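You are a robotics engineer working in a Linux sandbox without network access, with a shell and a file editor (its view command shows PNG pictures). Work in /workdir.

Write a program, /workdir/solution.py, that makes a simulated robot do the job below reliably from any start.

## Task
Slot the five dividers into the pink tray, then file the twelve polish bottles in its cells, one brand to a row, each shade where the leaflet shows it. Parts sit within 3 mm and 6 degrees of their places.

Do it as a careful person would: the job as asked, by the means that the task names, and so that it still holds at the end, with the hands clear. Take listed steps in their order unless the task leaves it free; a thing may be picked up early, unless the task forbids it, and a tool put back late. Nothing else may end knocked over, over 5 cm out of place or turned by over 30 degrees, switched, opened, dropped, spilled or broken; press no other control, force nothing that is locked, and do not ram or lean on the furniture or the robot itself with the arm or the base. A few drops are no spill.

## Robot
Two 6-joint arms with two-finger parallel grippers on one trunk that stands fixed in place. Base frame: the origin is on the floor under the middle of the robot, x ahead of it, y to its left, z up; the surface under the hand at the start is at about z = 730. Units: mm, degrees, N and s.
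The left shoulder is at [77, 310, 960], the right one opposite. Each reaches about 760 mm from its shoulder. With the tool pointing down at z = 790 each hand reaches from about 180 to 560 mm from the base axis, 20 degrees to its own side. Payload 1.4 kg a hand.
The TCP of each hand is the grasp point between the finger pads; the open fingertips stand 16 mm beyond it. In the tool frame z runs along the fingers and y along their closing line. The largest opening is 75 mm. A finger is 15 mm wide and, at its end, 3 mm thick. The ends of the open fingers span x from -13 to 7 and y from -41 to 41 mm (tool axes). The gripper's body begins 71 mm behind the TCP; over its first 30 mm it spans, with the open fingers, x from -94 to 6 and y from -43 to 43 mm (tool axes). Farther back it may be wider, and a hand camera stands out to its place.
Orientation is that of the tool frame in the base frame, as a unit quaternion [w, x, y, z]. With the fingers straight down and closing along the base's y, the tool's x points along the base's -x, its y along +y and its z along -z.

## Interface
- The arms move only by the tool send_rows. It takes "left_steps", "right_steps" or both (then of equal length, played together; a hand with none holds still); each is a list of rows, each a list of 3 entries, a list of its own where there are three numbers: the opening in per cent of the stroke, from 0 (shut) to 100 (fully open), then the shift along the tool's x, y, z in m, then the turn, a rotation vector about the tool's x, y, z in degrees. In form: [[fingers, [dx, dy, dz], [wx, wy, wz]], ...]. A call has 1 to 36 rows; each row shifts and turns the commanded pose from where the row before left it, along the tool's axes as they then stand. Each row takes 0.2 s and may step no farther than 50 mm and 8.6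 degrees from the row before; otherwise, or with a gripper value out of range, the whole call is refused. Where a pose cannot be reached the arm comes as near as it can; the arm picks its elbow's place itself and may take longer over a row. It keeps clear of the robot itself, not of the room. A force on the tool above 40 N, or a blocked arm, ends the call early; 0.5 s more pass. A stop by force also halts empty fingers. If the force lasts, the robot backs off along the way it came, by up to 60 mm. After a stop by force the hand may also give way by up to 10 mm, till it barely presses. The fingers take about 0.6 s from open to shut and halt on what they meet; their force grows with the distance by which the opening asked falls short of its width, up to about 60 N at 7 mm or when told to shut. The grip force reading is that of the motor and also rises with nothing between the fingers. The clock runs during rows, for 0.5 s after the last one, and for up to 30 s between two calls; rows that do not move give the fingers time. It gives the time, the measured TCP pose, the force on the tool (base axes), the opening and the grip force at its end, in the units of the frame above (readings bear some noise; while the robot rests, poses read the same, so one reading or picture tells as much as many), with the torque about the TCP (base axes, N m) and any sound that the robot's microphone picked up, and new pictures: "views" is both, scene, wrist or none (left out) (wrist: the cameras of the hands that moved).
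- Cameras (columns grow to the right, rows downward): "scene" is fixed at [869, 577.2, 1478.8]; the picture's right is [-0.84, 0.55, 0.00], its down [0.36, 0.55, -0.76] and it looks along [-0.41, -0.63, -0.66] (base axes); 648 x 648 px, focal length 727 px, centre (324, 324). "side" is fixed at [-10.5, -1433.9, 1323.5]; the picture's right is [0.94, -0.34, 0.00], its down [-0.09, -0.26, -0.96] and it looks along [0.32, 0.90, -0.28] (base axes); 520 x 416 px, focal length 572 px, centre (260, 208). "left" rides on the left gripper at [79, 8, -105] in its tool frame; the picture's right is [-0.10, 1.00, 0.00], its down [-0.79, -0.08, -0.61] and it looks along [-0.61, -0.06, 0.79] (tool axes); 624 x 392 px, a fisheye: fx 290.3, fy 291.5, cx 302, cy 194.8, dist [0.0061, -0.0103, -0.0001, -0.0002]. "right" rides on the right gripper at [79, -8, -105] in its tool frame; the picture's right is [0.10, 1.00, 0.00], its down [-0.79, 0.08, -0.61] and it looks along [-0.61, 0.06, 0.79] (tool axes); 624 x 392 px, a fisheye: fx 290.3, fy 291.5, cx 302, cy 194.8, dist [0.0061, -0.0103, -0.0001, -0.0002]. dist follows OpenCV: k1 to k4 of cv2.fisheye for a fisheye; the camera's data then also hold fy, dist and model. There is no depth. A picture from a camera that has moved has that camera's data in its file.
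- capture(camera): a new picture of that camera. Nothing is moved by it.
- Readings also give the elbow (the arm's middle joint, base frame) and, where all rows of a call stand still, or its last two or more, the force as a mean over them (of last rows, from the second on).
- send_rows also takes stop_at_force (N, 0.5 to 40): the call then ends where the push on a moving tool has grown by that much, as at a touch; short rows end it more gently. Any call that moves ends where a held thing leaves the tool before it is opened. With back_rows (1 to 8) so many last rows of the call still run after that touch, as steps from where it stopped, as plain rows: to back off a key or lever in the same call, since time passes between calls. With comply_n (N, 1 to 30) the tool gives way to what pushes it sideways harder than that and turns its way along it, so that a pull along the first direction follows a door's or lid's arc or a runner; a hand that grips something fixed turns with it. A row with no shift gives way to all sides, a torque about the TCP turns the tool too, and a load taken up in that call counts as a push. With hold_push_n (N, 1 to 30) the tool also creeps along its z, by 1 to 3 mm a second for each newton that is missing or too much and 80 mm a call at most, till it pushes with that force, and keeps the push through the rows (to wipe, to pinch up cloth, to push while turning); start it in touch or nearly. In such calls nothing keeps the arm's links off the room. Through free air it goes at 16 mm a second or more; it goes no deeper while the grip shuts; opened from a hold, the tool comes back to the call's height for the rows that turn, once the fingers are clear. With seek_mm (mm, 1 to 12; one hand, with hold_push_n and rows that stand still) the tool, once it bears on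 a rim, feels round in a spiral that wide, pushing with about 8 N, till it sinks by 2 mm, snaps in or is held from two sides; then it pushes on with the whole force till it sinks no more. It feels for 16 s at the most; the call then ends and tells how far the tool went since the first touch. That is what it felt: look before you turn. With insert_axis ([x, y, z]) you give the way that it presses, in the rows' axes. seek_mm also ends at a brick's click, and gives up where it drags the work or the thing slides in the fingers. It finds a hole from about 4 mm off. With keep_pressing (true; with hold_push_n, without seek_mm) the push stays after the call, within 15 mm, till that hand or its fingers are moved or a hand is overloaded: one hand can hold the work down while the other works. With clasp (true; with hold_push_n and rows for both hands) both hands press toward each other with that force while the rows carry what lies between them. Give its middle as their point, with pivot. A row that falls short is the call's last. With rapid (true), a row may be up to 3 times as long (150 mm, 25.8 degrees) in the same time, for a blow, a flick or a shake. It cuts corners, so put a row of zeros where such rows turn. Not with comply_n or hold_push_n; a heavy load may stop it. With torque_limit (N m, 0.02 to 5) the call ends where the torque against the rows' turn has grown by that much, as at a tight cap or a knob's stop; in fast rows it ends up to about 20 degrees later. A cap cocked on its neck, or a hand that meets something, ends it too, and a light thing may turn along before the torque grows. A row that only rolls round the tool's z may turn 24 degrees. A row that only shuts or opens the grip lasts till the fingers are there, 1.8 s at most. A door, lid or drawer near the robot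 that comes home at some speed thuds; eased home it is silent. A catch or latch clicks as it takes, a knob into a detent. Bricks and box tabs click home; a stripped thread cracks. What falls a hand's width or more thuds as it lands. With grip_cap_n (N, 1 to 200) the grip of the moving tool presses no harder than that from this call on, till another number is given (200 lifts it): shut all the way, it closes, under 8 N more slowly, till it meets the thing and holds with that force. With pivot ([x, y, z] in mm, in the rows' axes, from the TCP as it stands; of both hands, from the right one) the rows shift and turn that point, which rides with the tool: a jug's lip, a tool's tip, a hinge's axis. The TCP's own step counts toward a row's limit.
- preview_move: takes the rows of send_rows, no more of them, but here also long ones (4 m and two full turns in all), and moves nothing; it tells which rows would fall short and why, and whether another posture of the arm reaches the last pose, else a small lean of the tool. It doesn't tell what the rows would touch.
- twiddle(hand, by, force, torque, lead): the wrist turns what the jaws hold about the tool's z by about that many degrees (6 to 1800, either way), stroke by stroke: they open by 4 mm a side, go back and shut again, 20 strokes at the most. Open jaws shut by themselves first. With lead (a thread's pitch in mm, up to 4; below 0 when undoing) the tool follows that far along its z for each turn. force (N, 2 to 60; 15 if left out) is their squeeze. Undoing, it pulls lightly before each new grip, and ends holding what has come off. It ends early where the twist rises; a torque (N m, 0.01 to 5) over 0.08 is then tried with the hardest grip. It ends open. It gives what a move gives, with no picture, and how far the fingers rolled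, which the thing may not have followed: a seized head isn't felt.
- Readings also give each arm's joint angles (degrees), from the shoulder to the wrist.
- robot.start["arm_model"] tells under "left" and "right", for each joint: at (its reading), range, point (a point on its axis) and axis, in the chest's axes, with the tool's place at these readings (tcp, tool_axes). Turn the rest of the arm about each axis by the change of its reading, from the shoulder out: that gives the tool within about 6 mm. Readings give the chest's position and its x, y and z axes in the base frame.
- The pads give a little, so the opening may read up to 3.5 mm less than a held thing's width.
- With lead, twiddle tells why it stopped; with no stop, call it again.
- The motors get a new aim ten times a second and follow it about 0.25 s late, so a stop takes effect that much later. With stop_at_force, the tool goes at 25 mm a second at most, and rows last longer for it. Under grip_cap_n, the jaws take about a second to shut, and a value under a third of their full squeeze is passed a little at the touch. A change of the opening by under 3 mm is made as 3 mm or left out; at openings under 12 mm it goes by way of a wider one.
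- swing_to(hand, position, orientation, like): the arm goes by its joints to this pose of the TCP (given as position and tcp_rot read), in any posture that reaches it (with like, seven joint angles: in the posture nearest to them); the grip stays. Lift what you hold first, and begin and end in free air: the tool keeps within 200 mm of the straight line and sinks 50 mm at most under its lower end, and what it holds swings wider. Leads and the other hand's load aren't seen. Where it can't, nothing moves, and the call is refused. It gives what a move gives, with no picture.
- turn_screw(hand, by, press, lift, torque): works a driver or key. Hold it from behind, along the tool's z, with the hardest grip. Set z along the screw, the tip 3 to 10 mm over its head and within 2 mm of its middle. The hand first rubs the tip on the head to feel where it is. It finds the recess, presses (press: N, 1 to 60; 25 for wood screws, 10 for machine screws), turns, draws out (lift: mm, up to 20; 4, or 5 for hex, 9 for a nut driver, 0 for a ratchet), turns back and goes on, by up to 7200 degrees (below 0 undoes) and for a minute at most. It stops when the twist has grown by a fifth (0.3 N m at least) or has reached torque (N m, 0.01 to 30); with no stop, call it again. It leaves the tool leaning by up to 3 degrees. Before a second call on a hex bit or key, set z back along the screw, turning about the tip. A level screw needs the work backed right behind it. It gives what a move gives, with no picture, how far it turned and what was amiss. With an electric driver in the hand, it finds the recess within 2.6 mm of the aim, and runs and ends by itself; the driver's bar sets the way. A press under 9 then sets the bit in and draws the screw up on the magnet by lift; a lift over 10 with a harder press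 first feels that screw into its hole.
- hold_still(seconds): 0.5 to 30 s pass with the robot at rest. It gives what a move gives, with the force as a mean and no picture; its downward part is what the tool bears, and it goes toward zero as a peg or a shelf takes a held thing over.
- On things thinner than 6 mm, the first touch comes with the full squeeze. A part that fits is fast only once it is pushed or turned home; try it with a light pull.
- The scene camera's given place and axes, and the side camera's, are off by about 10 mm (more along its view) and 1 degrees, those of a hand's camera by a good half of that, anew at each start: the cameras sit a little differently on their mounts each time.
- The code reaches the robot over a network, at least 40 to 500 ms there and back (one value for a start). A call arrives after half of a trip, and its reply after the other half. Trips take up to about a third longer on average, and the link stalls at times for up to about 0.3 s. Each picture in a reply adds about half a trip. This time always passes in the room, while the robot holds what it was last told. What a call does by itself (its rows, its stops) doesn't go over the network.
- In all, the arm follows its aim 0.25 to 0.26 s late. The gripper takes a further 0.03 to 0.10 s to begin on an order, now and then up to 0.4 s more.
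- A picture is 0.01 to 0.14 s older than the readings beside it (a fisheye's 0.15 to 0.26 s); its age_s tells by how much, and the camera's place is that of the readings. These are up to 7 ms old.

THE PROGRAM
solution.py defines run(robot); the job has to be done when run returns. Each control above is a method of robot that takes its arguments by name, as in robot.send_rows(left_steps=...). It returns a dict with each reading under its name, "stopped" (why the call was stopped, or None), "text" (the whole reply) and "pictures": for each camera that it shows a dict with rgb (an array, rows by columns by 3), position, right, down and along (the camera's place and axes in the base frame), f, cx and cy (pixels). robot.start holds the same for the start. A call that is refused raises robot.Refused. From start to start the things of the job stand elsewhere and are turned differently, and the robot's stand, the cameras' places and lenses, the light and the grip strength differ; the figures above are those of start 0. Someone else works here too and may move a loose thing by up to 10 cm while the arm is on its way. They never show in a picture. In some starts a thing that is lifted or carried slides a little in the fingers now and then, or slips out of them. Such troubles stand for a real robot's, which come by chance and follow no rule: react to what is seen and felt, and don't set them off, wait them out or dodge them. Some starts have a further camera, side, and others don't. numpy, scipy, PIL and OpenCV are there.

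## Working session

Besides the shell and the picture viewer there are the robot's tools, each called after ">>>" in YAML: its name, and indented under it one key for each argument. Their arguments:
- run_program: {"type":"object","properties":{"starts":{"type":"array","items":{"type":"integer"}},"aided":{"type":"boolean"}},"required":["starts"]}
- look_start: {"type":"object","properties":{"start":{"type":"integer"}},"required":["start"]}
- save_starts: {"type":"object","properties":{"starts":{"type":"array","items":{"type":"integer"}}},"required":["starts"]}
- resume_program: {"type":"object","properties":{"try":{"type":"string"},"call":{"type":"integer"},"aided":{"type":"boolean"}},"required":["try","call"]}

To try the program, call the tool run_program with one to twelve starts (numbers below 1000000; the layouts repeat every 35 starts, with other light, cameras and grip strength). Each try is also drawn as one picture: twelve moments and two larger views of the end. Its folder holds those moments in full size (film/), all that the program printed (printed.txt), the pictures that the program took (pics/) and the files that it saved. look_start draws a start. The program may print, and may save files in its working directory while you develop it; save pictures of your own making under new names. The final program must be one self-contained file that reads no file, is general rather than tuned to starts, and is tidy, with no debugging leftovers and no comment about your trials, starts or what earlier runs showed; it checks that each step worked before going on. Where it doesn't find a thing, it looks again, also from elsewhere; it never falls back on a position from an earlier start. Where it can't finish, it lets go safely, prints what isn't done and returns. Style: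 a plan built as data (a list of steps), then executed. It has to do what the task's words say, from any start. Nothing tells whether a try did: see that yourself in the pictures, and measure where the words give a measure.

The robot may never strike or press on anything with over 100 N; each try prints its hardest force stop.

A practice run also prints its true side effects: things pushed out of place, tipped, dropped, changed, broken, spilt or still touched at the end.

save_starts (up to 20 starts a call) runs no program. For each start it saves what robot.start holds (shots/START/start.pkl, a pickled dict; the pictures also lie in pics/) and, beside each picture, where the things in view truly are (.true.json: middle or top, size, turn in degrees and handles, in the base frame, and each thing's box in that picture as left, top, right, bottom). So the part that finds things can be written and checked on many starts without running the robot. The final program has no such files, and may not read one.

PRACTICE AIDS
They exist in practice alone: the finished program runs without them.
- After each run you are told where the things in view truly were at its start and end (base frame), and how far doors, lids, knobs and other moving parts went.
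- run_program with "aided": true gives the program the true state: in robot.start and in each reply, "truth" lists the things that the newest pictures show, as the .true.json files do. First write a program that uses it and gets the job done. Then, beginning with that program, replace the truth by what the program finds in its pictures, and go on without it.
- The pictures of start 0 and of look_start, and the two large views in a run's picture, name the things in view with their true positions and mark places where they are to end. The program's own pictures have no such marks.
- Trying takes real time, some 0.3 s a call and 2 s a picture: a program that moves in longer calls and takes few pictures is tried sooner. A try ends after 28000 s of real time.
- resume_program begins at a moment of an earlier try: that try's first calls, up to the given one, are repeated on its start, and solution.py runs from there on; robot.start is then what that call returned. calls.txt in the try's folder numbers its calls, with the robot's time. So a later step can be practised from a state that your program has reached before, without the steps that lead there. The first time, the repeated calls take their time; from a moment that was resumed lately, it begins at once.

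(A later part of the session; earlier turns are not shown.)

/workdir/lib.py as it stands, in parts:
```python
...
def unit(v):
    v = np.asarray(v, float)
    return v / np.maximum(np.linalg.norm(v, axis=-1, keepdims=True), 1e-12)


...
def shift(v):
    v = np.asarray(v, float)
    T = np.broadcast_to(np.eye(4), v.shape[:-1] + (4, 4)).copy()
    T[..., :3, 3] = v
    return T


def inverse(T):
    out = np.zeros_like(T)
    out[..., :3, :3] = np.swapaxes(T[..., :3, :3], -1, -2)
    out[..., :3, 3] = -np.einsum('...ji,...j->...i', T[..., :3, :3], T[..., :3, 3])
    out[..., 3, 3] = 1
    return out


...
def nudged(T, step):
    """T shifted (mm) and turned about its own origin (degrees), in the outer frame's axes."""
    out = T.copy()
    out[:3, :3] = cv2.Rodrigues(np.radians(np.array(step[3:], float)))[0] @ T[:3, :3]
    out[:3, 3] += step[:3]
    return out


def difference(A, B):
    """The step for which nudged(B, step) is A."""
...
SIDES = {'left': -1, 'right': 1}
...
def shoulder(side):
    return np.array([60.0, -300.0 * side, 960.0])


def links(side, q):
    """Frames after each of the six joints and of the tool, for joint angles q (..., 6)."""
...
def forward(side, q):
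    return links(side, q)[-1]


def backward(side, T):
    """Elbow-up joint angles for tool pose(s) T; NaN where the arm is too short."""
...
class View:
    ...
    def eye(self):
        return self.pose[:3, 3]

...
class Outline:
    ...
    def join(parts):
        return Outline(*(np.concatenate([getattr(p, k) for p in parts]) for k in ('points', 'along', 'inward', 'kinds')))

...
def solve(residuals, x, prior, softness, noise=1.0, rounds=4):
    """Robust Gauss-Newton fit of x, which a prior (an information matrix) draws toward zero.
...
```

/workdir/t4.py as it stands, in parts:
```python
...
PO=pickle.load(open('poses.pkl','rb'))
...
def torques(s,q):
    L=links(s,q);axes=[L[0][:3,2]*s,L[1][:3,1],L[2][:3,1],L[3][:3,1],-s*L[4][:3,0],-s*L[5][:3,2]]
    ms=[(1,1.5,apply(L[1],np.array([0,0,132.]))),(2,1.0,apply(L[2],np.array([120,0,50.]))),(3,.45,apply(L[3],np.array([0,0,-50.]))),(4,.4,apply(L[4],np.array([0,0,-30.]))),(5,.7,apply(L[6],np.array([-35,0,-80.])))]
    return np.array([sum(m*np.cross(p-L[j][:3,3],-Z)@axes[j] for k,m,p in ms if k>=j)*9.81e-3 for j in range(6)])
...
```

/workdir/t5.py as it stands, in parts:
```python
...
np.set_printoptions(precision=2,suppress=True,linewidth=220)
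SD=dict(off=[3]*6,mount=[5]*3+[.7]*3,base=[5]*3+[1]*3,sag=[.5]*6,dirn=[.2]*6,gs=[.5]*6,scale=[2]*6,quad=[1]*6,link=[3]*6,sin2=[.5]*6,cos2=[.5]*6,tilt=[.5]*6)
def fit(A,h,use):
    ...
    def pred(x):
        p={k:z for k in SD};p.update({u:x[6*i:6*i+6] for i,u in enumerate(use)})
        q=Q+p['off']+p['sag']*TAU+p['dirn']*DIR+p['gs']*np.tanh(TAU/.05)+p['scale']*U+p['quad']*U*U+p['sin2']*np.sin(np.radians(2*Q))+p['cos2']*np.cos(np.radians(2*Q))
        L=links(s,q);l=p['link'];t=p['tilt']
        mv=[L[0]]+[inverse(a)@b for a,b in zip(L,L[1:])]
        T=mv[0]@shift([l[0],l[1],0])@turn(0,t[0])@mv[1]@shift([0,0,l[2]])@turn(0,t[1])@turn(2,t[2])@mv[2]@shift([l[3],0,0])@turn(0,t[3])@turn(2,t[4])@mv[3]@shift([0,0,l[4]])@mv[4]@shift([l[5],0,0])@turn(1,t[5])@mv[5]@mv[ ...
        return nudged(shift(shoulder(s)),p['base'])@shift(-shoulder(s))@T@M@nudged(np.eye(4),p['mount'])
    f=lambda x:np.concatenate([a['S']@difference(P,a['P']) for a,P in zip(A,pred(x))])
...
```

View /workdir/v/a.png

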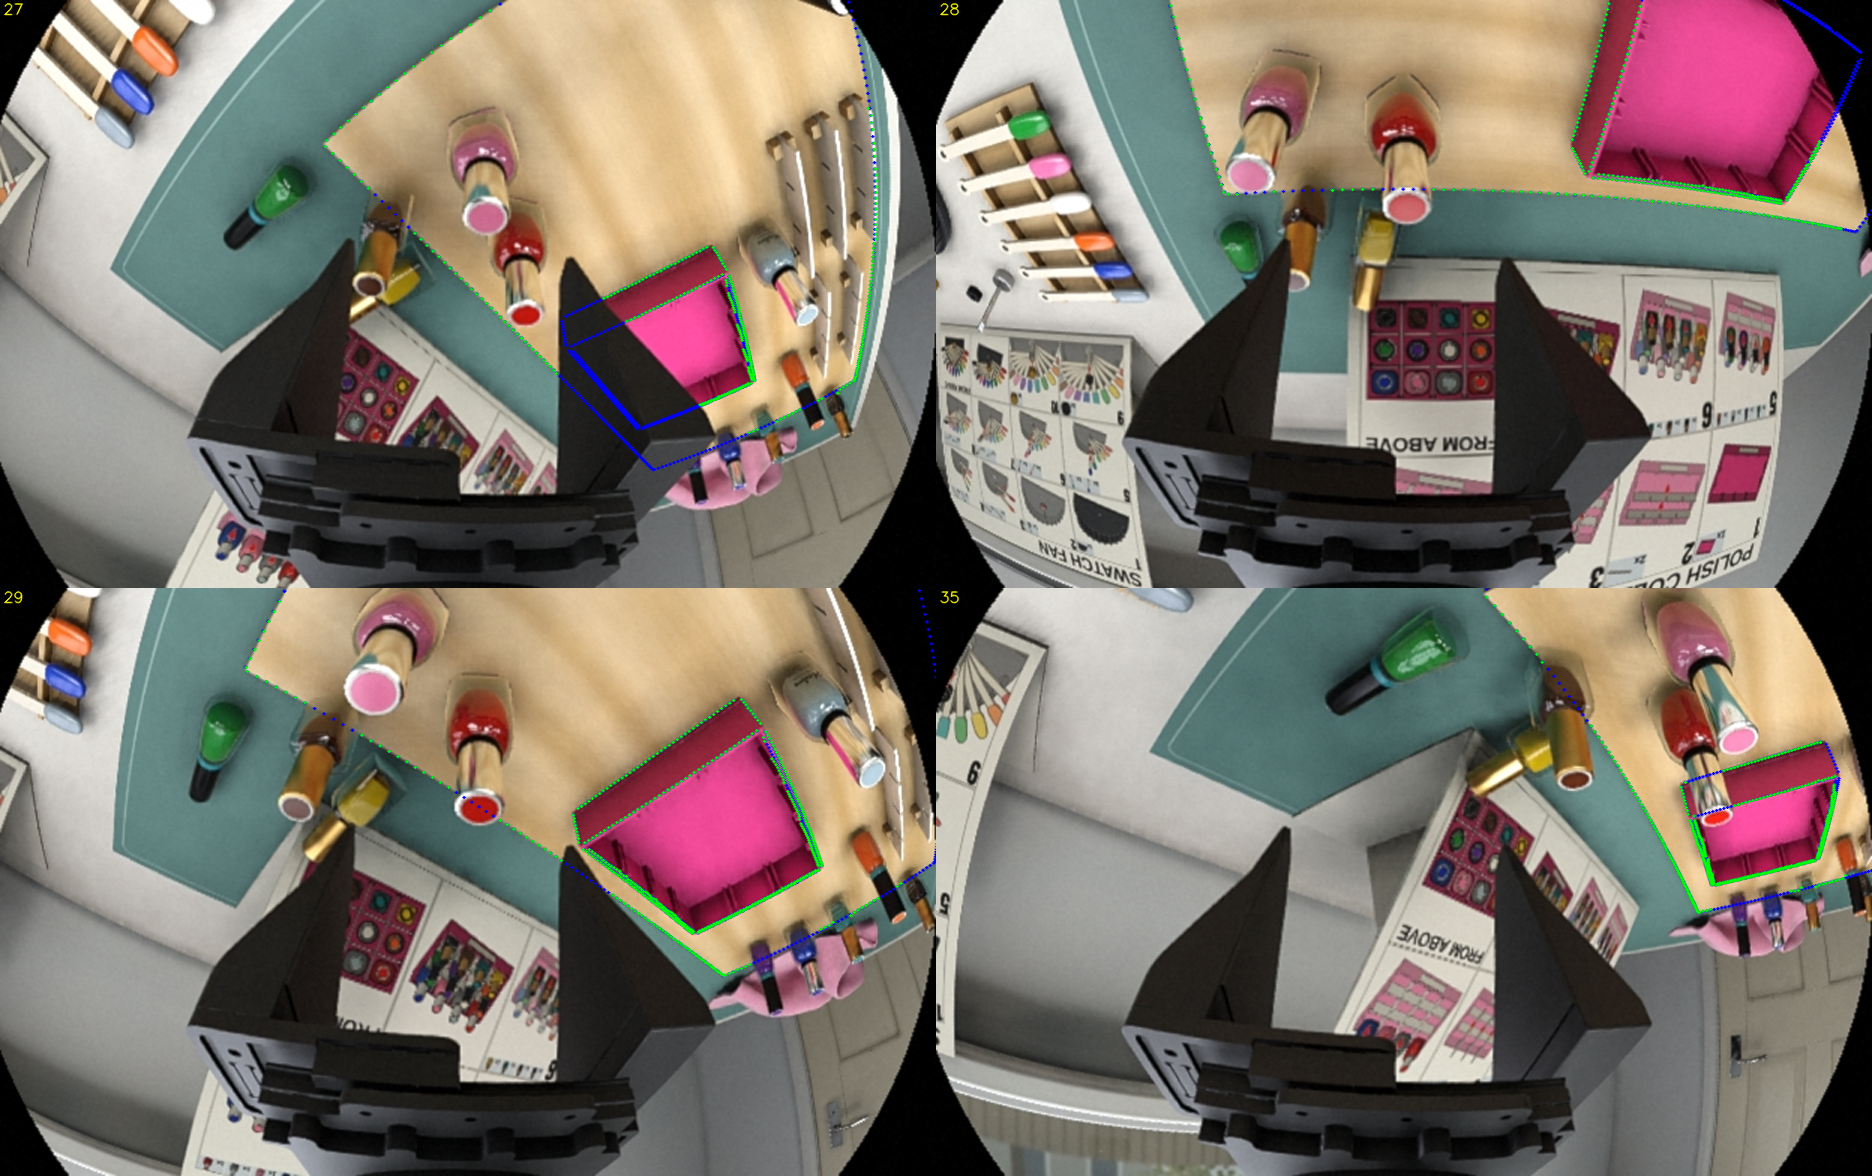

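```bash
cd /workdir && cat > t7.py <<'E'
import pickle,sys
from lib import *
from t5 import *
for s,h in((124,'right'),(105,'left'),(102,'left')):
    A=[a for a in PO[s] if a['h']==h and min(a['n'])>50]
    x,E,c=fit(A,h,'off,mount,base,sag,dirn'.split(','))
    for a,e in zip(A,E): print(a['tag'][:3],a['q'],a['qc']-a['q'],np.array(a['r'][h+'_wrist_force']),a['r'][h+'_position'],e)
    print()
E
python3 t7.py; cat runs/008_start124/printed.txt | tail -20; grep -n "stop\|reach" runs/008_start124/calls.txt | head
```

```text
par [-20.6   2.8  97.8  80.2  90.4 -20.2] [-0.15 -0.5  -0.1  -0.21 -0.4  -0.55] [ 3.  -0.3  1.1] [279.1, -399.9, 998.2] [-0.91 -0.26  1.01 -0.07 -0.08 -0.07]
sur [34.2 42.5 52.9 84.  89.6 -0.3] [ 0.27  0.79 -1.12  0.93  0.4   0.3 ] [-4.6 -3.3 -1.9] [395.5, -70.7, 950.6] [ 0.39 -1.91 -1.84  0.17  0.09 -0.03]
sur [24.4 50.3 40.  69.9 89.7  0.2] [-0.1  -0.23  1.94 -1.9   0.3  -0.2 ] [-2.6 -0.8 -0.1] [522.3, -88.9, 946.2] [ 1.68 -0.79 -1.67  0.23  0.22  0.01]
tra [39.5 58.7 36.1 55.  89.6  0.3] [ 0.12  0.29  0.91 -0.99  0.4  -0.3 ] [5.1 4.6 2.3] [504.6, 68.8, 906.4] [ 2.53  1.53 -0.07  0.42 -0.22 -0.09]
tra [ 45.2  62.5  36.   49.  104.8  22.9] [ 0.24  1.35 -0.18 -0.49  0.62  0.3 ] [-2.4 -2.9  1.4] [500.9, 106.9, 880.8] [ 0.19  0.19 -0.37 -0.2   0.06 -0.28]
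tra [ 40.5  63.2  38.3  50.1  69.6 -32.5] [-0.29 -0.26 -1.17  1.15 -0.57 -0.68] [ 2.6  4.5 -0.1] [484.4, 109.0, 862.1] [-0.24 -0.02  0.1  -0.05 -0.11 -0.04]
div [ 49.   42.8  71.6  57.8  83.  -39.7] [ 0.42 -1.25  0.38  1.04  0.51 -0.44] [ 4.2  5.  -0.3] [358.8, 32.4, 862.6] [ 0.1  -0.16  0.35  0.07  0.03 -0.03]
bot [23.  28.3 99.4 53.3 89.4 10.5] [-0.21 -1.26  0.39 -0.13  0.6   0.31] [ 3.3  0.6 -0.2] [358.7, -162.7, 850.6] [ 0.16 -0.15 -0.29  0.06  0.1   0.03]
bot [ 25.1  19.1 111.   41.8  86.4 -24.7] [ 0.21 -0.7   0.21 -0.46 -0.68 -0.41] [ 4.7  2.5 -0.6] [359.6, -168.1, 853.1] [ 0.44 -0.4   1.09 -0.02  0.2  -0.06]
bot [41.9 37.6 82.3 40.8 93.1 10.3] [ 0.53  1.   -1.19 -0.14  0.83  0.57] [-6.6 -6.8 -0.3] [404.5, 7.8, 858.1] [ 1.16  0.15 -0.18  0.12 -0.02  0.  ]
bot [ 42.3  47.9  63.4  58.3  87.1 -19.7] [ 0.37  0.93 -0.87  0.96 -0.58 -0.5 ] [-2.5 -4.5  0. ] [410.8, 11.0, 859.8] [ 0.71 -0.21 -0.93  0.05  0.16 -0.02]
bot [16.8 55.9 48.3 65.6 93.1 21.3] [ 0.01  1.7  -1.91  1.13  0.64  0.47] [-8.4 -2.8 -1.6] [529.8, -150.5, 861.6] [ 3.97 -3.56 -2.87  0.14  0.46 -0.23]
bot [ 18.9  66.7  27.9  80.2  88.4 -27.9] [ 0.18  1.14 -1.03  0.7  -0.79 -0.63] [-6.9 -2.9 -0.8] [533.2, -155.0, 861.5] [-7.11  2.29  1.84 -0.17 -0.13  0.42]
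bot [22.6 66.8 28.6 72.  96.5 27.2] [ 0.21 -0.35  0.83 -1.13  0.59  0.47] [-4.4 -2.7 -0.3] [546.0, -96.9, 856.1] [-4.41  2.18  2.1  -0.01 -0.04  0.51]
bot [ 22.6  65.5  32.7  67.6  87.7 -10.8] [ 0.17 -0.46 -0.4   0.36 -0.72 -0.56] [4.7 1.  0.2] [548.6, -98.7, 850.3] [-3.97  1.37  1.75  0.01 -0.22  0.23]
bot [16.5 62.4 40.9 54.  95.8 13.4] [-0.11 -1.48  0.92 -0.95  0.63  0.58] [7.4 3.3 0.2] [598.1, -147.7, 845.9] [ 0.78 -0.5  -1.19  0.2   0.42  0.14]
bot [ 14.1  62.9  36.2  58.2  77.6 -28.7] [-0.15  1.3  -1.01  0.74 -0.39 -0.44] [-3.6 -0.5 -1.1] [602.6, -147.7, 863.0] [-3.2   0.86  0.85 -0.07 -0.01  0.16]
bot [18.4 65.7 32.9 51.8 95.1  9.7] [ 0.27  1.03 -0.91 -0.03  0.58  0.22] [-1.9 -1.4  1.1] [625.1, -120.1, 860.9] [-2.47  0.19  0.97  0.51  0.5   0.57]
bot [ 15.8  61.3  44.3  48.9  76.3 -25.9] [-0.21 -0.94 -0.36  0.15 -0.62 -0.33] [6.2 2.1 0. ] [604.3, -124.8, 844.9] [ 0.22 -1.12 -0.41  0.04  0.09 -0.12]
bot [  7.   68.2  27.2  58.   74.4 -29.2] [-0.12  1.72 -2.03  1.13 -0.3  -0.36] [-8.6 -0.5 -0.9] [640.7, -204.6, 863.4] [-6.93  3.36  3.78 -0.06 -0.36  0.44]

par [-20.7   3.3  97.9  79.5  90.6 -20.8] [-0.05 -1.   -0.2   0.49 -0.6   0.05] [ 0.3  0.6 -1.8] [281.0, 401.8, 995.3] [ 0.6  -0.78 -0.36 -0.08  0.03 -0.35]
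sur [18.6 42.8 52.2 84.5 89.8 -0.4] [ 0.06  0.49 -0.42  0.43  0.2   0.4 ] [-7.   3.7 -1.8] [445.5, 170.2, 951.7] [-2.47 -0.3  -0.13  0.04 -0.06  0.03]
sur [12.2 47.1 47.6 60.7 90.1 -0.3] [-0.14  0.77 -0.66 -0.5  -0.1   0.3 ] [-14.5   2.3  -3.5] [570.9, 190.4, 942.6] [ 0.25  0.47 -0.38 -0.05 -0.1   0.04]
tra [31.8 57.  40.2 52.9 90.   0. ] [-0.05  1.32 -1.92  0.5   0.    0.  ] [-7.8  5.3 -0.9] [547.5, -2.6, 902.3] [-1.61 -2.27 -0.03  0.01  0.04 -0.04]
tra [ 28.9  64.2  32.4  55.1  77.7 -23.3] [-0.32  1.7  -2.28  1.67 -0.82 -0.51] [-8.2  3.6 -1.4] [564.1, 0.3, 875.4] [ 0.07 -0.28  0.38 -0.01  0.12 -0.21]
tra [ 36.1  63.6  37.8  51.1 110.5  32.5] [ 0.1  -1.53  1.   -0.65  0.47  0.69] [ 7.3 -5.1  0.4] [554.5, -15.6, 859.7] [-1.39  0.37 -0.09 -0.02  0.11 -0.04]
div [ 35.7  35.7  82.7  55.8  82.6 -53.6] [-0.38 -0.88  0.4   0.46 -0.75 -0.67] [ 4.1 -2.5 -0.4] [406.4, 68.0, 865.8] [-0.02  0.11  0.13  0.21 -0.   -0.07]
bot [ 21.2  39.9  77.6  53.4  86.4 -20.1] [-0.46  0.99 -1.17 -0.14  0.23  0.56] [-6.   1.7  0. ] [464.3, 148.3, 858.4] [-0.44  0.2  -0.1   0.   -0.09  0.08]
bot [21.1 33.6 90.3 39.  97.9 23.4] [-0.13 -1.09  0.64 -0.65  0.54  0.66] [ 5.4 -1.6  0.4] [467.9, 148.6, 850.6] [-0.46 -1.04  0.22  0.13 -0.17  0.11]
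bot [ 10.1  29.   97.9  34.8  85.2 -14. ] [-0.3  -0.98  0.2  -0.26 -0.38 -0.43] [ 4.1 -1.4 -0.3] [468.1, 223.7, 850.2] [ 0.19  0.58 -0.13 -0.04 -0.05  0.04]
bot [10.6 28.7 98.1 34.3 92.3  6.8] [ 0.05 -0.87  0.33 -0.39  0.35  0.5 ] [ 4.1  0.2 -0.6] [468.2, 225.3, 851.1] [-0.11 -0.32  0.42  0.04  0.03 -0.  ]
bot [ 12.7  52.8  54.5  62.8  86.5 -24. ] [ 0.18  1.16 -1.32  0.95 -0.65 -0.27] [-8.6  1.7 -1.2] [533.7, 201.5, 859.8] [ 0.72 -0.06 -0.88 -0.08  0.16  0.02]
bot [11.8 61.9 37.5 75.  91.  14.7] [-0.53  0.66 -0.29  0.4   0.29  0.24] [-5.   0.6 -0.5] [533.4, 192.6, 859.7] [ 0.14  0.2  -0.43 -0.05 -0.   -0.03]
bot [ 19.2  66.5  29.2  71.6  82.8 -31. ] [ 0.06  0.84 -1.55  0.63 -0.71 -0.24] [-2.5  1.4 -0.3] [559.0, 127.5, 856.2] [ 3.18  3.9   2.25 -0.05 -0.46  0.43]
bot [19.4 67.4 29.2 71.4 97.5 30.3] [-0.08 -0.11 -1.45  0.73  0.34  0.63] [ 6.6 -2.1  0.2] [557.2, 124.8, 848.1] [ 5.79 -6.23  2.62  1.49  0.86  1.67]
bot [  6.1  62.7  38.7  69.7  87.9 -13.9] [-0.22 -0.69 -0.69  0.58 -0.35 -0.16] [ 3.6 -1.6 -0.8] [559.5, 251.6, 847.2] [-0.05  0.69 -0.12  0.01  0.    0.03]
bot [ 5.3 62.2 38.8 70.1 92.3 15.9] [-0.3  -0.2  -0.77  0.29  0.55  0.52] [-3.5  0.6 -1.1] [558.0, 248.5, 850.7] [ 0.74  0.18 -0.7   0.07  0.08  0.06]

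par [-20.4   2.8  97.2  79.4  90.8 -20.2] [-0.35 -0.5   0.5   0.59 -0.8  -0.55] [4.2 0.4 1.2] [284.4, 402.1, 999.6] [-2.54 -0.89 -1.41 -0.01 -0.14  0.09]
sur [21.4 29.5 73.3 77.1 90.2  0.1] [-0.19  0.28  0.42 -0.6  -0.2  -0.1 ] [-3.5  2.2 -0.9] [394.2, 170.0, 953.6] [-3.22 -0.39 -0.23  0.09 -0.2  -0.22]
sur [13.6 56.3 27.8 83.3 90.1  0. ] [-0.29 -0.1   1.89  0.81 -0.1  -0.  ] [-1.6  0.2 -0.2] [533.3, 185.9, 947.4] [ 0.11  0.63 -0.3   0.04 -0.16  0.36]
tra [36.9 62.9 27.2 70.4 90.1  0.2] [-0.04 -0.88  1.48 -1.1  -0.1  -0.2 ] [-6.8  4.4 -1.4] [491.1, -23.3, 898.6] [ 2.7  -0.49 -0.78  0.13  0.19  0.07]
tra [ 34.5  64.8  28.8  72.   84.5 -23.7] [-0.41  0.75 -0.79  0.79 -0.79 -0.57] [-2.7  0.8 -0.2] [496.4, 1.8, 873.6] [ 4.58 -0.09 -0.31 -0.05 -0.05  0.19]
tra [32.8 60.  40.6 72.2 94.9 33.1] [-0.18 -1.04 -0.01 -0.06  0.68  0.56] [ 2.5 -0.9 -0.3] [470.0, 23.9, 861.5] [ 0.03  0.11  1.53 -0.05 -0.02  0.05]
div [ 39.5  27.4  95.7  51.8  83.1 -49.2] [ 0.15 -1.26  0.9  -0.96 -0.78 -0.72] [ 4.3 -2.1  0.5] [356.0, 72.9, 866.4] [ 0.63 -0.17  0.19 -0.06 -0.05 -0.04]
bot [ 37.1  42.9  73.   63.1  89.4 -21.2] [-0.12  0.88 -0.59  0.71  0.6   0.72] [-5.2  3.4 -0.8] [395.1, 63.8, 859.6] [-0.57  0.6  -0.46  0.03  0.05 -0.08]
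bot [ 35.7  27.4 100.   34.4  94.5  13.4] [-0.33 -1.16  0.79 -0.82  0.5   0.5 ] [ 3.1 -3.1 -1.1] [392.1, 64.6, 851.4] [-0.67 -0.69  0.12  0.08  0.05 -0.09]
bot [ 12.2  19.1 112.1  30.6  86.5 -11.4] [-0.27 -1.09  0.52 -0.81 -0.69 -0.2 ] [ 4.8 -2.5 -0.9] [416.1, 221.4, 851.4] [ 0.82  0.86  0.35 -0.01  0.13  0.01]
bot [ 9.7 33.1 89.8 56.1 89.5 26.4] [-0.37  0.76 -0.7   0.94  0.5   0.54] [-4.6  0.4 -0.7] [418.3, 217.2, 857.5] [ 0.17  0.33 -0.2   0.04 -0.04  0.03]
bot [ 17.8  23.4 106.1  32.7  84.5 -17.1] [ 0.13 -1.11  0.47 -0.57 -0.83 -0.64] [ 4.8 -1.3 -0.2] [426.3, 179.4, 850.6] [ 0.19  0.53  0.11 -0.05  0.05 -0.01]
bot [18.  29.2 95.1 45.  92.3 15.1] [ 0.09  0.92 -1.05  1.2   0.41  0.5 ] [-2.9  1.2  0.1] [427.8, 175.8, 858.1] [ 0.31 -0.09 -0.1   0.01 -0.1   0.01]
bot [ 12.8  57.8  45.3  59.   79.7 -31.8] [-0.48  0.9  -0.47  0.66 -0.7  -0.49] [-7.4  0.2 -1.2] [579.5, 174.9, 862.3] [-0.84 -0.18  0.5  -0.05  0.01 -0.09]
bot [13.7 58.2 46.7 58.2 98.8 26.8] [ 0.36 -0.25 -0.37 -0.19  0.65  0.41] [ 5.4 -1.5  0.1] [575.4, 180.4, 851.6] [-0.69 -2.15  1.46  0.13  0.26  0.03]
bot [ 16.2  58.3  47.1  46.7  78.9 -20.3] [ 0.45  1.1  -1.16  0.05 -0.38 -0.29] [-2.2  0.9  0.5] [605.3, 124.0, 860.4] [-1.4   0.04  0.84 -0.07  0.07 -0.1 ]
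bot [ 20.9  61.6  40.4  52.1 106.9  32.1] [ 0.18  1.46 -1.85  1.32  0.28  0.28] [-1.   1.2  0.9] [607.0, 118.7, 860.8] [ 0.71 -0.56  0.25 -0.    0.4  -0.02]

<class 'list'> [{'name': 'long divider', 'centre': [320.0, 170.0, 749.0], 'size': [160.0, 2.0, 26.0], 'yaw': -90.0, 'tilt': 0, 'foot_top_z': [736.0, 762.0]}, {'name': 'long divider', 'centre': [357.0, 170.0, 749.0], 'size': [160.0, 2.0, 26.0], 'yaw': -90.0, 'tilt': 0, 'foot_top_z': [736.0, 762.0]}, {'name': 'short
```

```bash
cd /workdir && python3 - <<'E'
s=open('t5.py').read()
s=s.replace("SD=dict(","SD=dict(woff=[.01,.01,.01,3,3,3],hand=[5]*3+[3]*3,soff=[.5]*6,world=[5]*3+[3]*3,")
s=s.replace("        return nudged(shift(shoulder(s)),p['base'])@shift(-shoulder(s))@T@M","""        T[:,:3,:3]=T[:,:3,:3]@np.swapaxes(forward(s,Q)[:,:3,:3],1,2)@forward(s,Q+p['woff'])[:,:3,:3]
        T=np.array([nudged(t,p['world']) for t in T@nudged(np.eye(4),p['hand'])])
        return nudged(shift(shoulder(s)),p['base'])@shift(-shoulder(s))@T@M""").replace("q=Q+p['off']","q=Q+p['soff']+p['off']")
open('t5.py','w').write(s)
E
B=mount,sag,dirn; python3 t5.py q $B,off,hand,base $B,woff,soff,base $B,woff,soff $B,woff,off,hand,base; python3 t5.py v $B,woff,soff,base
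```

```text
use ['mount', 'sag', 'dirn', 'off', 'hand', 'base']
[1.37 1.05 0.82 0.15 0.2  0.18] [0.39 0.34 0.3  0.05 0.08 0.05] 3085.811146637874
use ['mount', 'sag', 'dirn', 'woff', 'soff', 'base']
[1.3  1.01 0.82 0.14 0.2  0.18] [0.35 0.33 0.3  0.05 0.08 0.05] 3342.6583162287743
use ['mount', 'sag', 'dirn', 'woff', 'soff']
[1.39 1.91 1.2  0.24 0.23 0.19] [0.5  0.6  0.64 0.1  0.11 0.07] 6322.744320666317
use ['mount', 'sag', 'dirn', 'woff', 'off', 'hand', 'base']
[1.22 1.   0.81 0.14 0.2  0.18] [0.35 0.32 0.29 0.05 0.08 0.05] 2947.7353650769014
use ['mount', 'sag', 'dirn', 'woff', 'soff', 'base']
101 l [ -1.82   1.69 -16.23   0.02  -0.45  -0.06] [0.   0.04 0.02 0.21 0.17 0.  ] [-0.13 -0.05  0.02 -0.01 -0.09 -0.04] [-0.   -0.   -0.   -0.2  -1.05 -2.41] [-0.13  0.69  0.65 -1.12 -1.25 -0.03] [-1.91 -2.67 -1.84  0.21 -1.6   0.52] 165
101 r [-7.13  0.23  0.63  0.11  0.14  0.29] [ 0.    0.03 -0.17  0.39 -0.32 -0.01] [-0.13 -0.06 -0.01 -0.04 -0.08 -0.05] [-0.   -0.   -0.   -0.49 -0.39 -0.96] [-0.09  0.18  0.14  2.8  -1.4  -0.07] [ 9.55 -0.24 -2.52 -0.36 -0.31 -0.35] 247
102 l [ 0.64  2.04 -8.35 -0.49  0.08  0.1 ] [ 0.    0.05 -0.29  1.    0.54 -0.01] [-0.16 -0.01  0.02 -0.04 -0.07 -0.08] [-0.    0.    0.    0.03  1.54 -0.75] [ 0.22 -0.29 -0.03  3.97  2.51 -0.08] [ 8.77 -2.09 -8.85 -0.08 -0.2  -0.87] 383
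102 r [-5.69  3.23  1.02 -0.2   0.09 -0.02] [ 0.    0.06 -0.09  0.3  -0.09 -0.01] [-0.12 -0.05 -0.02 -0.04 -0.05 -0.03] [-0.   -0.   -0.   -0.13  0.11 -3.66] [-0.05 -0.14  0.45  1.35 -1.6  -0.14] [ 4.39 -0.54 -4.63 -0.12 -0.9  -0.2 ] 177
105 l [-1.04 -3.1   1.86 -0.58 -0.27 -0.21] [ 0.    0.04 -0.11  0.33 -0.31  0.  ] [-0.14 -0.08  0.01 -0.06 -0.1  -0.03] [-0.   -0.   -0.   -0.54 -0.78  0.08] [-0.02  1.45 -0.17  2.63 -0.29  0.01] [ 7.19  0.58 -1.39  0.22 -1.48  0.07] 446
105 r [  1.45   1.33 -10.63   0.04  -0.01   0.22] [ 0.    0.05 -0.23  0.55  0.06 -0.01] [-0.11 -0.01  0.05  0.02 -0.06 -0.01] [ 0.   -0.   -0.   -0.8   0.06  3.08] [-0.06  0.26  0.86 -1.   -0.85  0.1 ] [-5.44 -1.87  2.22 -0.19 -0.51 -0.23] 229
110 l [ 4.45  4.91  2.66  0.09 -0.29 -0.41] [ 0.    0.05  0.01  0.25 -0.08  0.01] [-0.14 -0.06 -0.   -0.03 -0.12 -0.06] [-0.    0.    0.    0.07  0.22  0.94] [ 0.02  0.18  0.13  0.65  0.55 -0.01] [ 3.6   0.04 -2.57 -0.08 -0.83 -0.1 ] 141
110 r [-3.69 -3.42  2.   -0.09 -0.42 -0.3 ] [0.   0.03 0.09 0.18 0.21 0.  ] [-0.15 -0.05 -0.01 -0.02 -0.06 -0.04] [ 0.   -0.   -0.   -0.16  0.78 -1.77] [ 0.07  0.03  0.09 -1.16  1.24 -0.1 ] [-1.61  3.58  3.46 -0.06 -0.47  0.28] 126
111 l [-1.36  2.2  -8.95  0.17  0.08  0.23] [ 0.    0.04 -0.02  0.29 -0.13 -0.  ] [-0.13 -0.04 -0.03 -0.04 -0.11 -0.06] [-0.   -0.   -0.   -0.06  0.53 -1.97] [ 0.02  0.65  0.1   0.85  0.47 -0.06] [ 3.55 -0.99 -2.3  -0.07 -0.99 -0.11] 182
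111 r [ 4.17  1.28  8.59  0.23 -0.02  0.01] [ 0.    0.04  0.09 -0.03  0.17 -0.  ] [-0.15 -0.04  0.01 -0.01 -0.03 -0.02] [-0.   -0.   -0.   -0.2  -0.86  2.9 ] [-0.06  0.18 -0.44  0.9  -0.28  0.13] [ 2.36  0.48 -2.92 -0.41 -0.94 -0.25] 178
124 l [ 2.43  3.92 -2.86  0.23 -0.13 -0.11] [ 0.    0.06 -0.03  0.34  0.37  0.01] [-0.16  0.02  0.   -0.02 -0.12 -0.1 ] [-0.   -0.   -0.   -0.31  0.23 -1.43] [-0.01  0.43  0.09 -3.01 -1.17 -0.06] [-13.69   1.49   1.5    0.04  -1.25   0.03] 300
124 r [-2.46 -0.02 -9.25  0.02  0.78  0.67] [ 0.    0.18 -0.4  -0.07  0.12  0.03] [-0.18 -0.   -0.03 -0.3  -0.13 -0.03] [ 0.    0.    0.    0.92  1.8  -0.33] [-0.05 -0.59  0.73 -2.12 -1.38 -0.04] [-12.21  -6.6   -3.46   0.09  -1.14  -0.21] 771
[1.3  1.01 0.82 0.14 0.2  0.18] [0.35 0.33 0.3  0.05 0.08 0.05] 3342.6583162287743
```

```bash
cd /workdir && cat > t8.py <<'E'
import pickle,sys
from lib import *
from t5 import *
import t5
for s,h in((124,'right'),(102,'left'),(101,'right')):
    A=[a for a in PO[s] if a['h']==h and min(a['n'])>50]
    x,E,c=fit(A,h,'off,mount,base,sag,dirn'.split(','));x=x.reshape(-1,6);sd=SIDES[h]
    for a,e in sorted(zip(A,E),key=lambda t:t[0]['q'][2]):
        T=a['P']@inverse(a['mount']@nudged(np.eye(4),x[1]));T0=a['read']@inverse(a['mount'])
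        print(a['tag'][:3],a['q'],a['dir'].astype(int),backward(sd,T)-a['q'],difference(T,T0),e[:3])
    print()
E
python3 t8.py
```

```text
bot [  7.   68.2  27.2  58.   74.4 -29.2] [-1  1 -1  1 -1 -1] [-0.51 -3.32  7.8  -6.45  0.06 -0.38] [ 4.96 -5.18 -2.95  0.02 -2.08 -0.22] [-6.93  3.36  3.78]
bot [ 18.9  66.7  27.9  80.2  88.4 -27.9] [ 1  1 -1  1 -1 -1] [-0.67 -3.84  8.68 -7.06  0.26 -0.26] [ 6.22 -5.03 -5.55  0.44 -2.2  -0.44] [-7.11  2.29  1.84]
bot [22.6 66.8 28.6 72.  96.5 27.2] [ 1 -1  1 -1  1  1] [-0.42 -5.23 11.28 -8.13  0.33 -0.09] [ 2.61 -4.23 -4.15  0.47 -2.04 -0.41] [-4.41  2.18  2.1 ]
bot [ 22.6  65.5  32.7  67.6  87.7 -10.8] [ 1 -1 -1  1 -1 -1] [-0.34 -4.08  8.86 -6.93  0.5  -0.21] [ 3.58 -3.63 -3.38  0.33 -2.2  -0.27] [-3.97  1.37  1.75]
bot [18.4 65.7 32.9 51.8 95.1  9.7] [ 1  1 -1 -1  1  1] [ 0.01 -5.33 11.13 -8.24  1.15 -0.13] [ 0.56 -3.35  0.17 -0.24 -2.63 -0.47] [-2.47  0.19  0.97]
tra [ 45.2  62.5  36.   49.  104.8  22.9] [ 1  1 -1 -1  1  1] [ 0.48 -4.62  9.72 -7.18  0.75 -0.37] [-2.93  0.71 -0.03  0.84 -1.99  0.36] [ 0.19  0.19 -0.37]
tra [39.5 58.7 36.1 55.  89.6  0.3] [ 1  1  1 -1  1 -1] [ 0.57 -5.07 10.04 -6.54  1.05 -0.11] [-4.91 -0.78 -0.01  0.27 -1.82  0.12] [ 2.53  1.53 -0.07]
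bot [ 14.1  62.9  36.2  58.2  77.6 -28.7] [-1  1 -1  1 -1 -1] [-0.08 -4.16  8.61 -6.84  0.3  -0.31] [ 1.93 -1.45 -0.29  0.21 -2.48  0.08] [-3.2   0.86  0.85]
tra [ 40.5  63.2  38.3  50.1  69.6 -32.5] [-1 -1 -1  1 -1 -1] [ 0.69 -3.99  8.43 -6.7   0.99 -0.06] [-2.79  3.2  -0.54  0.82 -2.31  0.26] [-0.24 -0.02  0.1 ]
sur [24.4 50.3 40.  69.9 89.7  0.2] [-1 -1  1 -1  1 -1] [ 0.76 -5.33  9.4  -6.43  0.83  0.11] [-4.64  2.65  2.46  0.32 -2.45  0.35] [ 1.68 -0.79 -1.67]
bot [16.5 62.4 40.9 54.  95.8 13.4] [-1 -1  1 -1  1  1] [ 0.34 -5.32 10.28 -7.55  0.6  -0.22] [-2.75  0.65  2.08  0.12 -2.64  0.29] [ 0.78 -0.5  -1.19]
bot [ 15.8  61.3  44.3  48.9  76.3 -25.9] [-1 -1 -1  1 -1 -1] [ 0.28 -4.23  8.25 -6.56  0.48 -0.34] [-1.06  0.87  2.17  0.16 -2.68  0.35] [ 0.22 -1.12 -0.41]
bot [16.8 55.9 48.3 65.6 93.1 21.3] [ 1  1 -1  1  1  1] [ 0.48 -5.28  9.46 -7.01  0.52  0.03] [-3.95  1.51  1.45  0.34 -2.85  0.34] [ 3.97 -3.56 -2.87]
sur [34.2 42.5 52.9 84.  89.6 -0.3] [ 1  1 -1  1  1  1] [ 0.83 -2.99  5.05 -4.47  0.73  0.67] [-1.65  4.05 -1.46  0.79 -2.39  0.13] [ 0.39 -1.91 -1.84]
bot [ 42.3  47.9  63.4  58.3  87.1 -19.7] [ 1  1 -1  1 -1 -1] [ 0.69 -2.38  4.63 -4.67  1.23  0.45] [-0.71  2.62 -1.32  0.81 -2.52 -0.  ] [ 0.71 -0.21 -0.93]
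div [ 49.   42.8  71.6  57.8  83.  -39.7] [ 1 -1  1  1  1 -1] [ 0.83 -1.63  3.45 -4.23  0.98  0.62] [-1.14  4.77 -2.5   1.21 -2.18  0.06] [ 0.1  -0.16  0.35]
bot [41.9 37.6 82.3 40.8 93.1 10.3] [ 1  1 -1 -1  1  1] [ 0.73 -1.79  3.14 -3.42  1.02  0.28] [-1.81  2.6   0.85  0.77 -2.13  0.11] [ 1.16  0.15 -0.18]
par [-20.6   2.8  97.8  80.2  90.4 -20.2] [-1 -1 -1 -1 -1 -1] [-1.62 -2.44  1.95 -2.51 -0.46 -2.  ] [-1.3  -6.91  0.36 -0.68 -2.95  0.38] [-0.91 -0.26  1.01]
bot [23.  28.3 99.4 53.3 89.4 10.5] [-1 -1  1 -1  1  1] [ 0.54 -2.28  3.27 -3.56  0.38  0.16] [-1.22  1.8  -1.12  0.67 -2.51  0.38] [ 0.16 -0.15 -0.29]
bot [ 25.1  19.1 111.   41.8  86.4 -24.7] [ 1 -1  1 -1 -1 -1] [ 0.41 -2.35  3.06 -3.57  0.76  0.25] [ 0.25  0.43  0.66  0.57 -2.87  0.04] [ 0.44 -0.4   1.09]

tra [36.9 62.9 27.2 70.4 90.1  0.2] [-1 -1  1 -1 -1 -1] [ 1.44  2.75 -4.52  4.75  4.16 -0.66] [-7.67  4.84 -5.14  5.13 -0.16 -0.77] [ 2.7  -0.49 -0.78]
sur [13.6 56.3 27.8 83.3 90.1  0. ] [-1 -1  1  1 -1 -1] [  1.78   6.89 -12.63   8.77   4.01  -0.56] [-7.01 -1.21 -3.81  4.68  1.94 -1.55] [ 0.11  0.63 -0.3 ]
tra [ 34.5  64.8  28.8  72.   84.5 -23.7] [-1  1 -1  1 -1 -1] [ 1.62  3.15 -5.28  5.15  4.2  -0.58] [-8.24  3.21 -4.3   5.17 -0.01 -1.25] [ 4.58 -0.09 -0.31]
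bot [ 20.9  61.6  40.4  52.1 106.9  32.1] [ 1  1 -1  1  1  1] [ 1.26  3.32 -5.48  4.89  4.01 -0.69] [-5.09  1.34 -5.24  4.73  1.31 -0.18] [ 0.71 -0.56  0.25]
tra [32.8 60.  40.6 72.2 94.9 33.1] [-1 -1 -1 -1  1  1] [ 1.37  4.54 -7.44  5.82  3.96 -0.85] [-3.26  2.59 -5.32  5.02  0.29 -1.82] [0.03 0.11 1.53]
bot [ 12.8  57.8  45.3  59.   79.7 -31.8] [-1  1 -1  1 -1 -1] [ 1.67  4.26 -7.23  5.85  4.27 -0.26] [-3.36 -2.13 -5.58  4.72  1.78 -0.71] [-0.84 -0.18  0.5 ]
bot [13.7 58.2 46.7 58.2 98.8 26.8] [ 1 -1 -1 -1  1  1] [ 1.1   3.38 -5.32  4.66  3.77 -0.78] [-3.51  2.32 -5.48  4.42  1.84 -0.83] [-0.69 -2.15  1.46]
bot [ 16.2  58.3  47.1  46.7  78.9 -20.3] [ 1  1 -1  1 -1 -1] [ 1.31  4.53 -7.72  6.23  4.35 -0.36] [-1.9   0.4  -8.56  4.74  1.68  0.31] [-1.4   0.04  0.84]
bot [ 37.1  42.9  73.   63.1  89.4 -21.2] [-1  1 -1  1  1  1] [ 1.26  2.94 -4.33  3.88  3.97 -0.81] [ 2.81  1.74 -0.25  4.67 -0.44 -2.09] [-0.57  0.6  -0.46]
sur [21.4 29.5 73.3 77.1 90.2  0.1] [-1  1  1 -1 -1 -1] [ 1.29  2.86 -3.72  3.54  3.96 -0.46] [ 1.58  3.42 -0.21  4.67  1.01 -1.84] [-3.22 -0.39 -0.23]
bot [ 9.7 33.1 89.8 56.1 89.5 26.4] [-1  1 -1  1  1  1] [ 1.86  2.52 -3.29  3.26  3.84 -0.33] [-0.51 -0.47 -2.62  4.23  1.75 -2.21] [ 0.17  0.33 -0.2 ]
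bot [18.  29.2 95.1 45.  92.3 15.1] [ 1  1 -1  1  1  1] [ 1.32  2.58 -3.23  3.41  3.88 -0.54] [ 0.29  2.76 -3.08  4.6   1.39 -1.23] [ 0.31 -0.09 -0.1 ]
div [ 39.5  27.4  95.7  51.8  83.1 -49.2] [ 1 -1  1 -1 -1 -1] [ 0.9   2.48 -2.81  3.14  4.21 -0.72] [ 3.81  5.84 -2.06  5.03 -0.62 -1.34] [ 0.63 -0.17  0.19]
par [-20.4   2.8  97.2  79.4  90.8 -20.2] [-1 -1  1  1 -1 -1] [ 2.81  1.35 -1.15  2.16  3.96  0.76] [-2.15 -1.91  2.09  2.99  3.5  -2.09] [-2.54 -0.89 -1.41]
bot [ 35.7  27.4 100.   34.4  94.5  13.4] [-1 -1  1 -1  1  1] [ 1.1   2.63 -3.07  3.33  3.83 -1.01] [ 1.62  3.86 -4.84  4.96  0.07 -0.95] [-0.67 -0.69  0.12]
bot [ 17.8  23.4 106.1  32.7  84.5 -17.1] [ 1 -1  1 -1 -1 -1] [ 1.47  2.63 -2.95  3.22  4.29 -0.23] [ 0.31  2.84 -4.93  4.88  1.4  -0.48] [0.19 0.53 0.11]
bot [ 12.2  19.1 112.1  30.6  86.5 -11.4] [-1 -1  1 -1 -1 -1] [ 2.    2.46 -2.43  2.76  4.28 -0.04] [-1.21  0.07 -5.1   4.64  1.78 -0.79] [0.82 0.86 0.35]

bot [19.8 64.6 31.5 72.8 88.9 -8.5] [-1  1 -1  1 -1 -1] [-0.78   nan   nan   nan -1.39 -1.82] [-0.01 -4.6  -2.17  0.28  2.38  1.25] [ 0.66  0.81 -0.3 ]
sur [17.6 53.4 35.6 66.  89.9 -0.1] [-1  1  1 -1  1  1] [-0.57  3.97 -7.23  5.35 -1.41 -1.51] [-1.48 -3.   -3.36  0.03  2.18  1.38] [ 0.88  0.02 -0.89]
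bot [  9.5  63.4  40.1  49.3  80.4 -17.7] [-1 -1 -1  1 -1 -1] [-0.5   5.06 -9.17  6.42 -1.39 -1.38] [ 0.04 -2.11 -5.62  0.31  2.14  1.32] [ 0.68 -0.36  0.27]
tra [ 36.1  59.1  43.4  44.4 104.8  22.9] [-1  1 -1  1  1  1] [-0.8   2.83 -4.43  3.56 -1.48 -1.89] [ 1.41 -5.58 -7.96 -1.18  2.12  1.54] [ 0.61 -0.54  0.24]
bot [ 8.9 60.5 43.5 59.6 98.6 25. ] [-1 -1 -1 -1  1  1] [-0.71  2.92 -4.93  3.72 -1.79 -1.64] [-1.21 -2.75 -3.93  0.98  2.1   1.33] [0.66 0.8  0.05]
bot [ 16.3  59.8  43.9  46.9  81.  -16.7] [-1  1 -1  1 -1 -1] [-0.61  4.53 -8.17  5.84 -1.53 -1.56] [ 1.54 -2.61 -5.    0.06  2.02  1.47] [-0.4  -0.78  0.19]
tra [ 33.2  59.1  44.5  51.7  72.7 -33.3] [-1 -1 -1  1 -1 -1] [-0.89  3.91 -6.59  5.3  -1.52 -1.73] [ 1.79 -5.26 -6.09 -0.5   2.15  1.23] [ 0.04 -0.42 -0.3 ]
tra [39.1 56.  45.  38.9 90.1  0.1] [-1  1  1 -1 -1 -1] [-1.16  2.36 -3.87  3.94 -1.69 -1.87] [ 2.75 -9.2  -7.38 -1.39  1.97  1.35] [-0.38  2.51 -1.25]
bot [  7.7  59.2  46.4  56.6  86.3 -11.1] [-1 -1 -1 -1 -1 -1] [-0.5   3.88 -6.77  5.03 -1.33 -1.32] [ 0.13 -1.78 -3.85  0.62  2.13  1.14] [-0.02 -0.25  0.09]
bot [18.  59.2 47.6 44.6 93.2  6.4] [ 1  1 -1 -1  1  1] [-0.92  2.79 -4.61  3.8  -1.49 -1.6 ] [ 0.33 -6.36 -5.76 -0.06  2.13  1.19] [0.98 0.18 0.53]
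sur [25.  41.6 53.2 79.6 89.8 -0.2] [ 1  1 -1  1  1  1] [-0.98  3.36 -5.43  4.3  -1.38 -1.56] [ 2.09 -3.92 -0.67  0.22  2.53  0.69] [-1.01 -1.01 -0.44]
bot [20.1 49.  61.6 51.6 98.4 24.8] [ 1  1 -1 -1  1  1] [-1.11  2.63 -4.3   3.77 -1.62 -1.73] [ 1.16 -6.25 -3.25  0.22  2.55  1.  ] [-0.2   0.54 -0.06]
div [ 40.5  43.   71.2  59.6  82.  -48.4] [-1 -1  1  1  1 -1] [-1.23  2.08 -2.73  2.99 -1.38 -1.72] [ 2.65 -5.97 -3.82 -0.4   2.39  0.59] [-0.39  0.89 -0.05]
bot [ 10.1  36.9  83.4  59.   90.4 -19.1] [ 1  1 -1  1 -1 -1] [-0.96  1.43 -1.73  1.49 -1.44 -1.29] [ 1.22 -2.99 -2.27  1.22  1.41  0.34] [1.05 0.13 2.17]
bot [23.7 30.6 94.3 47.  92.8 19.2] [-1 -1  1 -1  1  1] [-1.    2.18 -2.94  3.06 -1.59 -1.84] [ 1.02 -3.28 -1.42  0.32  2.7   1.01] [-0.12  0.09 -0.42]
bot [24.3 30.5 94.6 46.3 89.1 -6.3] [ 1 -1  1 -1 -1 -1] [-1.14  2.15 -2.79  2.87 -1.27 -1.62] [ 2.13 -4.65 -2.12  0.08  2.43  0.64] [-0.01 -0.44  0.03]
par [-20.8   2.7  97.4  79.1  89.8 -20.6] [ 1 -1  1  1  1 -1] [ 0.03  1.37 -1.51  1.52 -1.71 -0.68] [2.23 4.08 0.83 2.08 0.68 0.71] [-0.43 -0.03 -0.44]
bot [  8.7  22.  107.9  31.3  91.8   5.9] [-1 -1  1 -1  1  1] [-0.65  2.08 -2.52  2.53 -1.58 -1.48] [ 0.83 -0.76 -3.15  0.73  2.25  1.25] [ 0.35 -0.03  0.35]
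```

```bash
cd /workdir && cat > t9.py <<'E'
import pickle,sys,time,lib
from lib import *
from t4 import torques,PO
np.set_printoptions(precision=2,suppress=True,linewidth=220)
def jac(s,q): 
    T=forward(s,q);return np.stack([difference(forward(s,q+d),T)/.01 for d in .01*np.eye(6)],1)
def blk(R): return np.kron(np.eye(2),R)
def lever(v): 
    A=np.eye(6);A[:3,3:]=np.radians(np.cross(np.eye(3),v).T);return A
def feats(s,a):
    q=a['q'];L=links(s,q);T=L[-1];J=jac(s,q);tau=torques(s,q);C=a['read']
    rad=unit(L[3][:3,3]-L[1][:3,3]);g=np.exp(-(q[2]-25)/12)
    Jr=J.copy();Jr[:3]=0
    F=dict(world=(np.eye(6),[4]*3+[2]*3),arm=(blk(L[0][:3,:3]),[4]*3+[2]*3),hand=(blk(T[:3,:3]),[4]*3+[2]*3),
      base=(lever(T[:3,3]-shoulder(s))[:,3:],[1]*3),off=(J,[2]*6),roff=(Jr,[2]*6),sag=(J*tau,[.3]*6),dirn=(J*np.sign(a['qc']-q),[.15]*6),
      mount=(lever(T[:3,3]-C[:3,3])@blk(C[:3,:3]),[4,4,8,.6,.6,.6]),
      rad=(np.r_[rad,0,0,0][:,None]*[g,g*g],[6,6]),
      rad2=(np.r_[rad,0,0,0][:,None]*[g*(q[3]-60)/20,g*(q[0]-25)/20,g*(q[4]-90)/15],[3,3,3]))
    return F
DATA=[]
for s in PO:
    for h in SIDES:
        A=[a for a in PO[s] if a['h']==h and min(a['n'])>50]
        for a in A:
            T=forward(SIDES[h],a['q']);m=inverse(T)@a['read'];a['y']=difference(a['P']@inverse(m),T);a['F']=feats(SIDES[h],a)
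            G=lever(T[:3,3]-a['P'][:3,3]);a['C']=G@np.linalg.inv(a['I'][:6,:6]+1e-3*np.eye(6))@G.T+np.diag([.2]*3+[.04]*3)**2
        DATA.append(A)
from scipy.linalg import block_diag
def loo(use,gp=(0,0,30)):
    E=[];nll=0
    for A in DATA:
        H=np.vstack([np.hstack([a['F'][u][0]*a['F'][u][1] for u in use]) for a in A]);y=np.concatenate([a['y'] for a in A])
        Q=np.array([a['q'] for a in A]);k=np.exp(-.5*((Q[:,None]-Q)**2).sum(-1)/gp[2]**2)
        K=H@H.T+block_diag(*[a['C'] for a in A])+np.kron(k,np.diag([gp[0]]*3+[gp[1]]*3)**2);Ki=np.linalg.inv(K);al=Ki@y
        nll+=.5*y@al+.5*np.linalg.slogdet(K)[1]
        E+=[np.linalg.solve(Ki[6*i:6*i+6,6*i:6*i+6],al[6*i:6*i+6]) for i in range(len(A))]
    E=np.array(E);print(','.join(use),gp,round(nll),np.sqrt((E**2).mean(0)),np.median(abs(E),0));return E
if __name__=='__main__':
  for u in sys.argv[1:]:
    u,*g=u.split(':');loo(u.split(','),*[eval(x) for x in g])
E
B=mount,sag,dirn,base,world; python3 t9.py $B,off $B,off,rad $B,off,rad,rad2 $B,roff,hand,arm,rad,rad2 $B,off,roff,hand,arm,rad,rad2 $B,off,roff,hand,arm,rad,rad2:1,.15,30 $B,off,roff,hand,arm,rad,rad2:.5,.1,15 $B,off:1,.15,30 $B,off:2,.3,40
```

```text
mount,sag,dirn,base,world,off (0, 0, 30) 3569 [1.68 1.53 1.28 0.18 0.25 0.21] [0.68 0.75 0.47 0.08 0.12 0.08]
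mount,sag,dirn,base,world,off,rad (0, 0, 30) 2858 [1.31 1.52 1.15 0.18 0.25 0.21] [0.66 0.7  0.47 0.08 0.13 0.08]
mount,sag,dirn,base,world,off,rad,rad2 (0, 0, 30) 2690 [1.49 1.6  1.13 0.18 0.25 0.21] [0.76 0.77 0.52 0.08 0.12 0.08]
mount,sag,dirn,base,world,roff,hand,arm,rad,rad2 (0, 0, 30) 3385 [1.47 1.65 1.66 0.19 0.27 0.21] [0.77 0.8  0.69 0.08 0.14 0.08]
mount,sag,dirn,base,world,off,roff,hand,arm,rad,rad2 (0, 0, 30) 2542 [1.47 1.61 1.19 0.17 0.25 0.21] [0.64 0.83 0.51 0.08 0.12 0.08]
mount,sag,dirn,base,world,off,roff,hand,arm,rad,rad2 (1, 0.15, 30) 384 [1.26 1.5  0.98 0.18 0.22 0.22] [0.57 0.79 0.42 0.08 0.11 0.09]
mount,sag,dirn,base,world,off,roff,hand,arm,rad,rad2 (0.5, 0.1, 15) 459 [1.3  1.48 1.06 0.17 0.23 0.21] [0.62 0.73 0.41 0.07 0.11 0.08]
mount,sag,dirn,base,world,off (1, 0.15, 30) 366 [1.38 1.43 0.94 0.18 0.22 0.22] [0.6  0.79 0.45 0.08 0.11 0.08]
mount,sag,dirn,base,world,off (2, 0.3, 40) 333 [1.4  1.55 0.94 0.2  0.22 0.24] [0.69 0.82 0.46 0.07 0.12 0.11]
```

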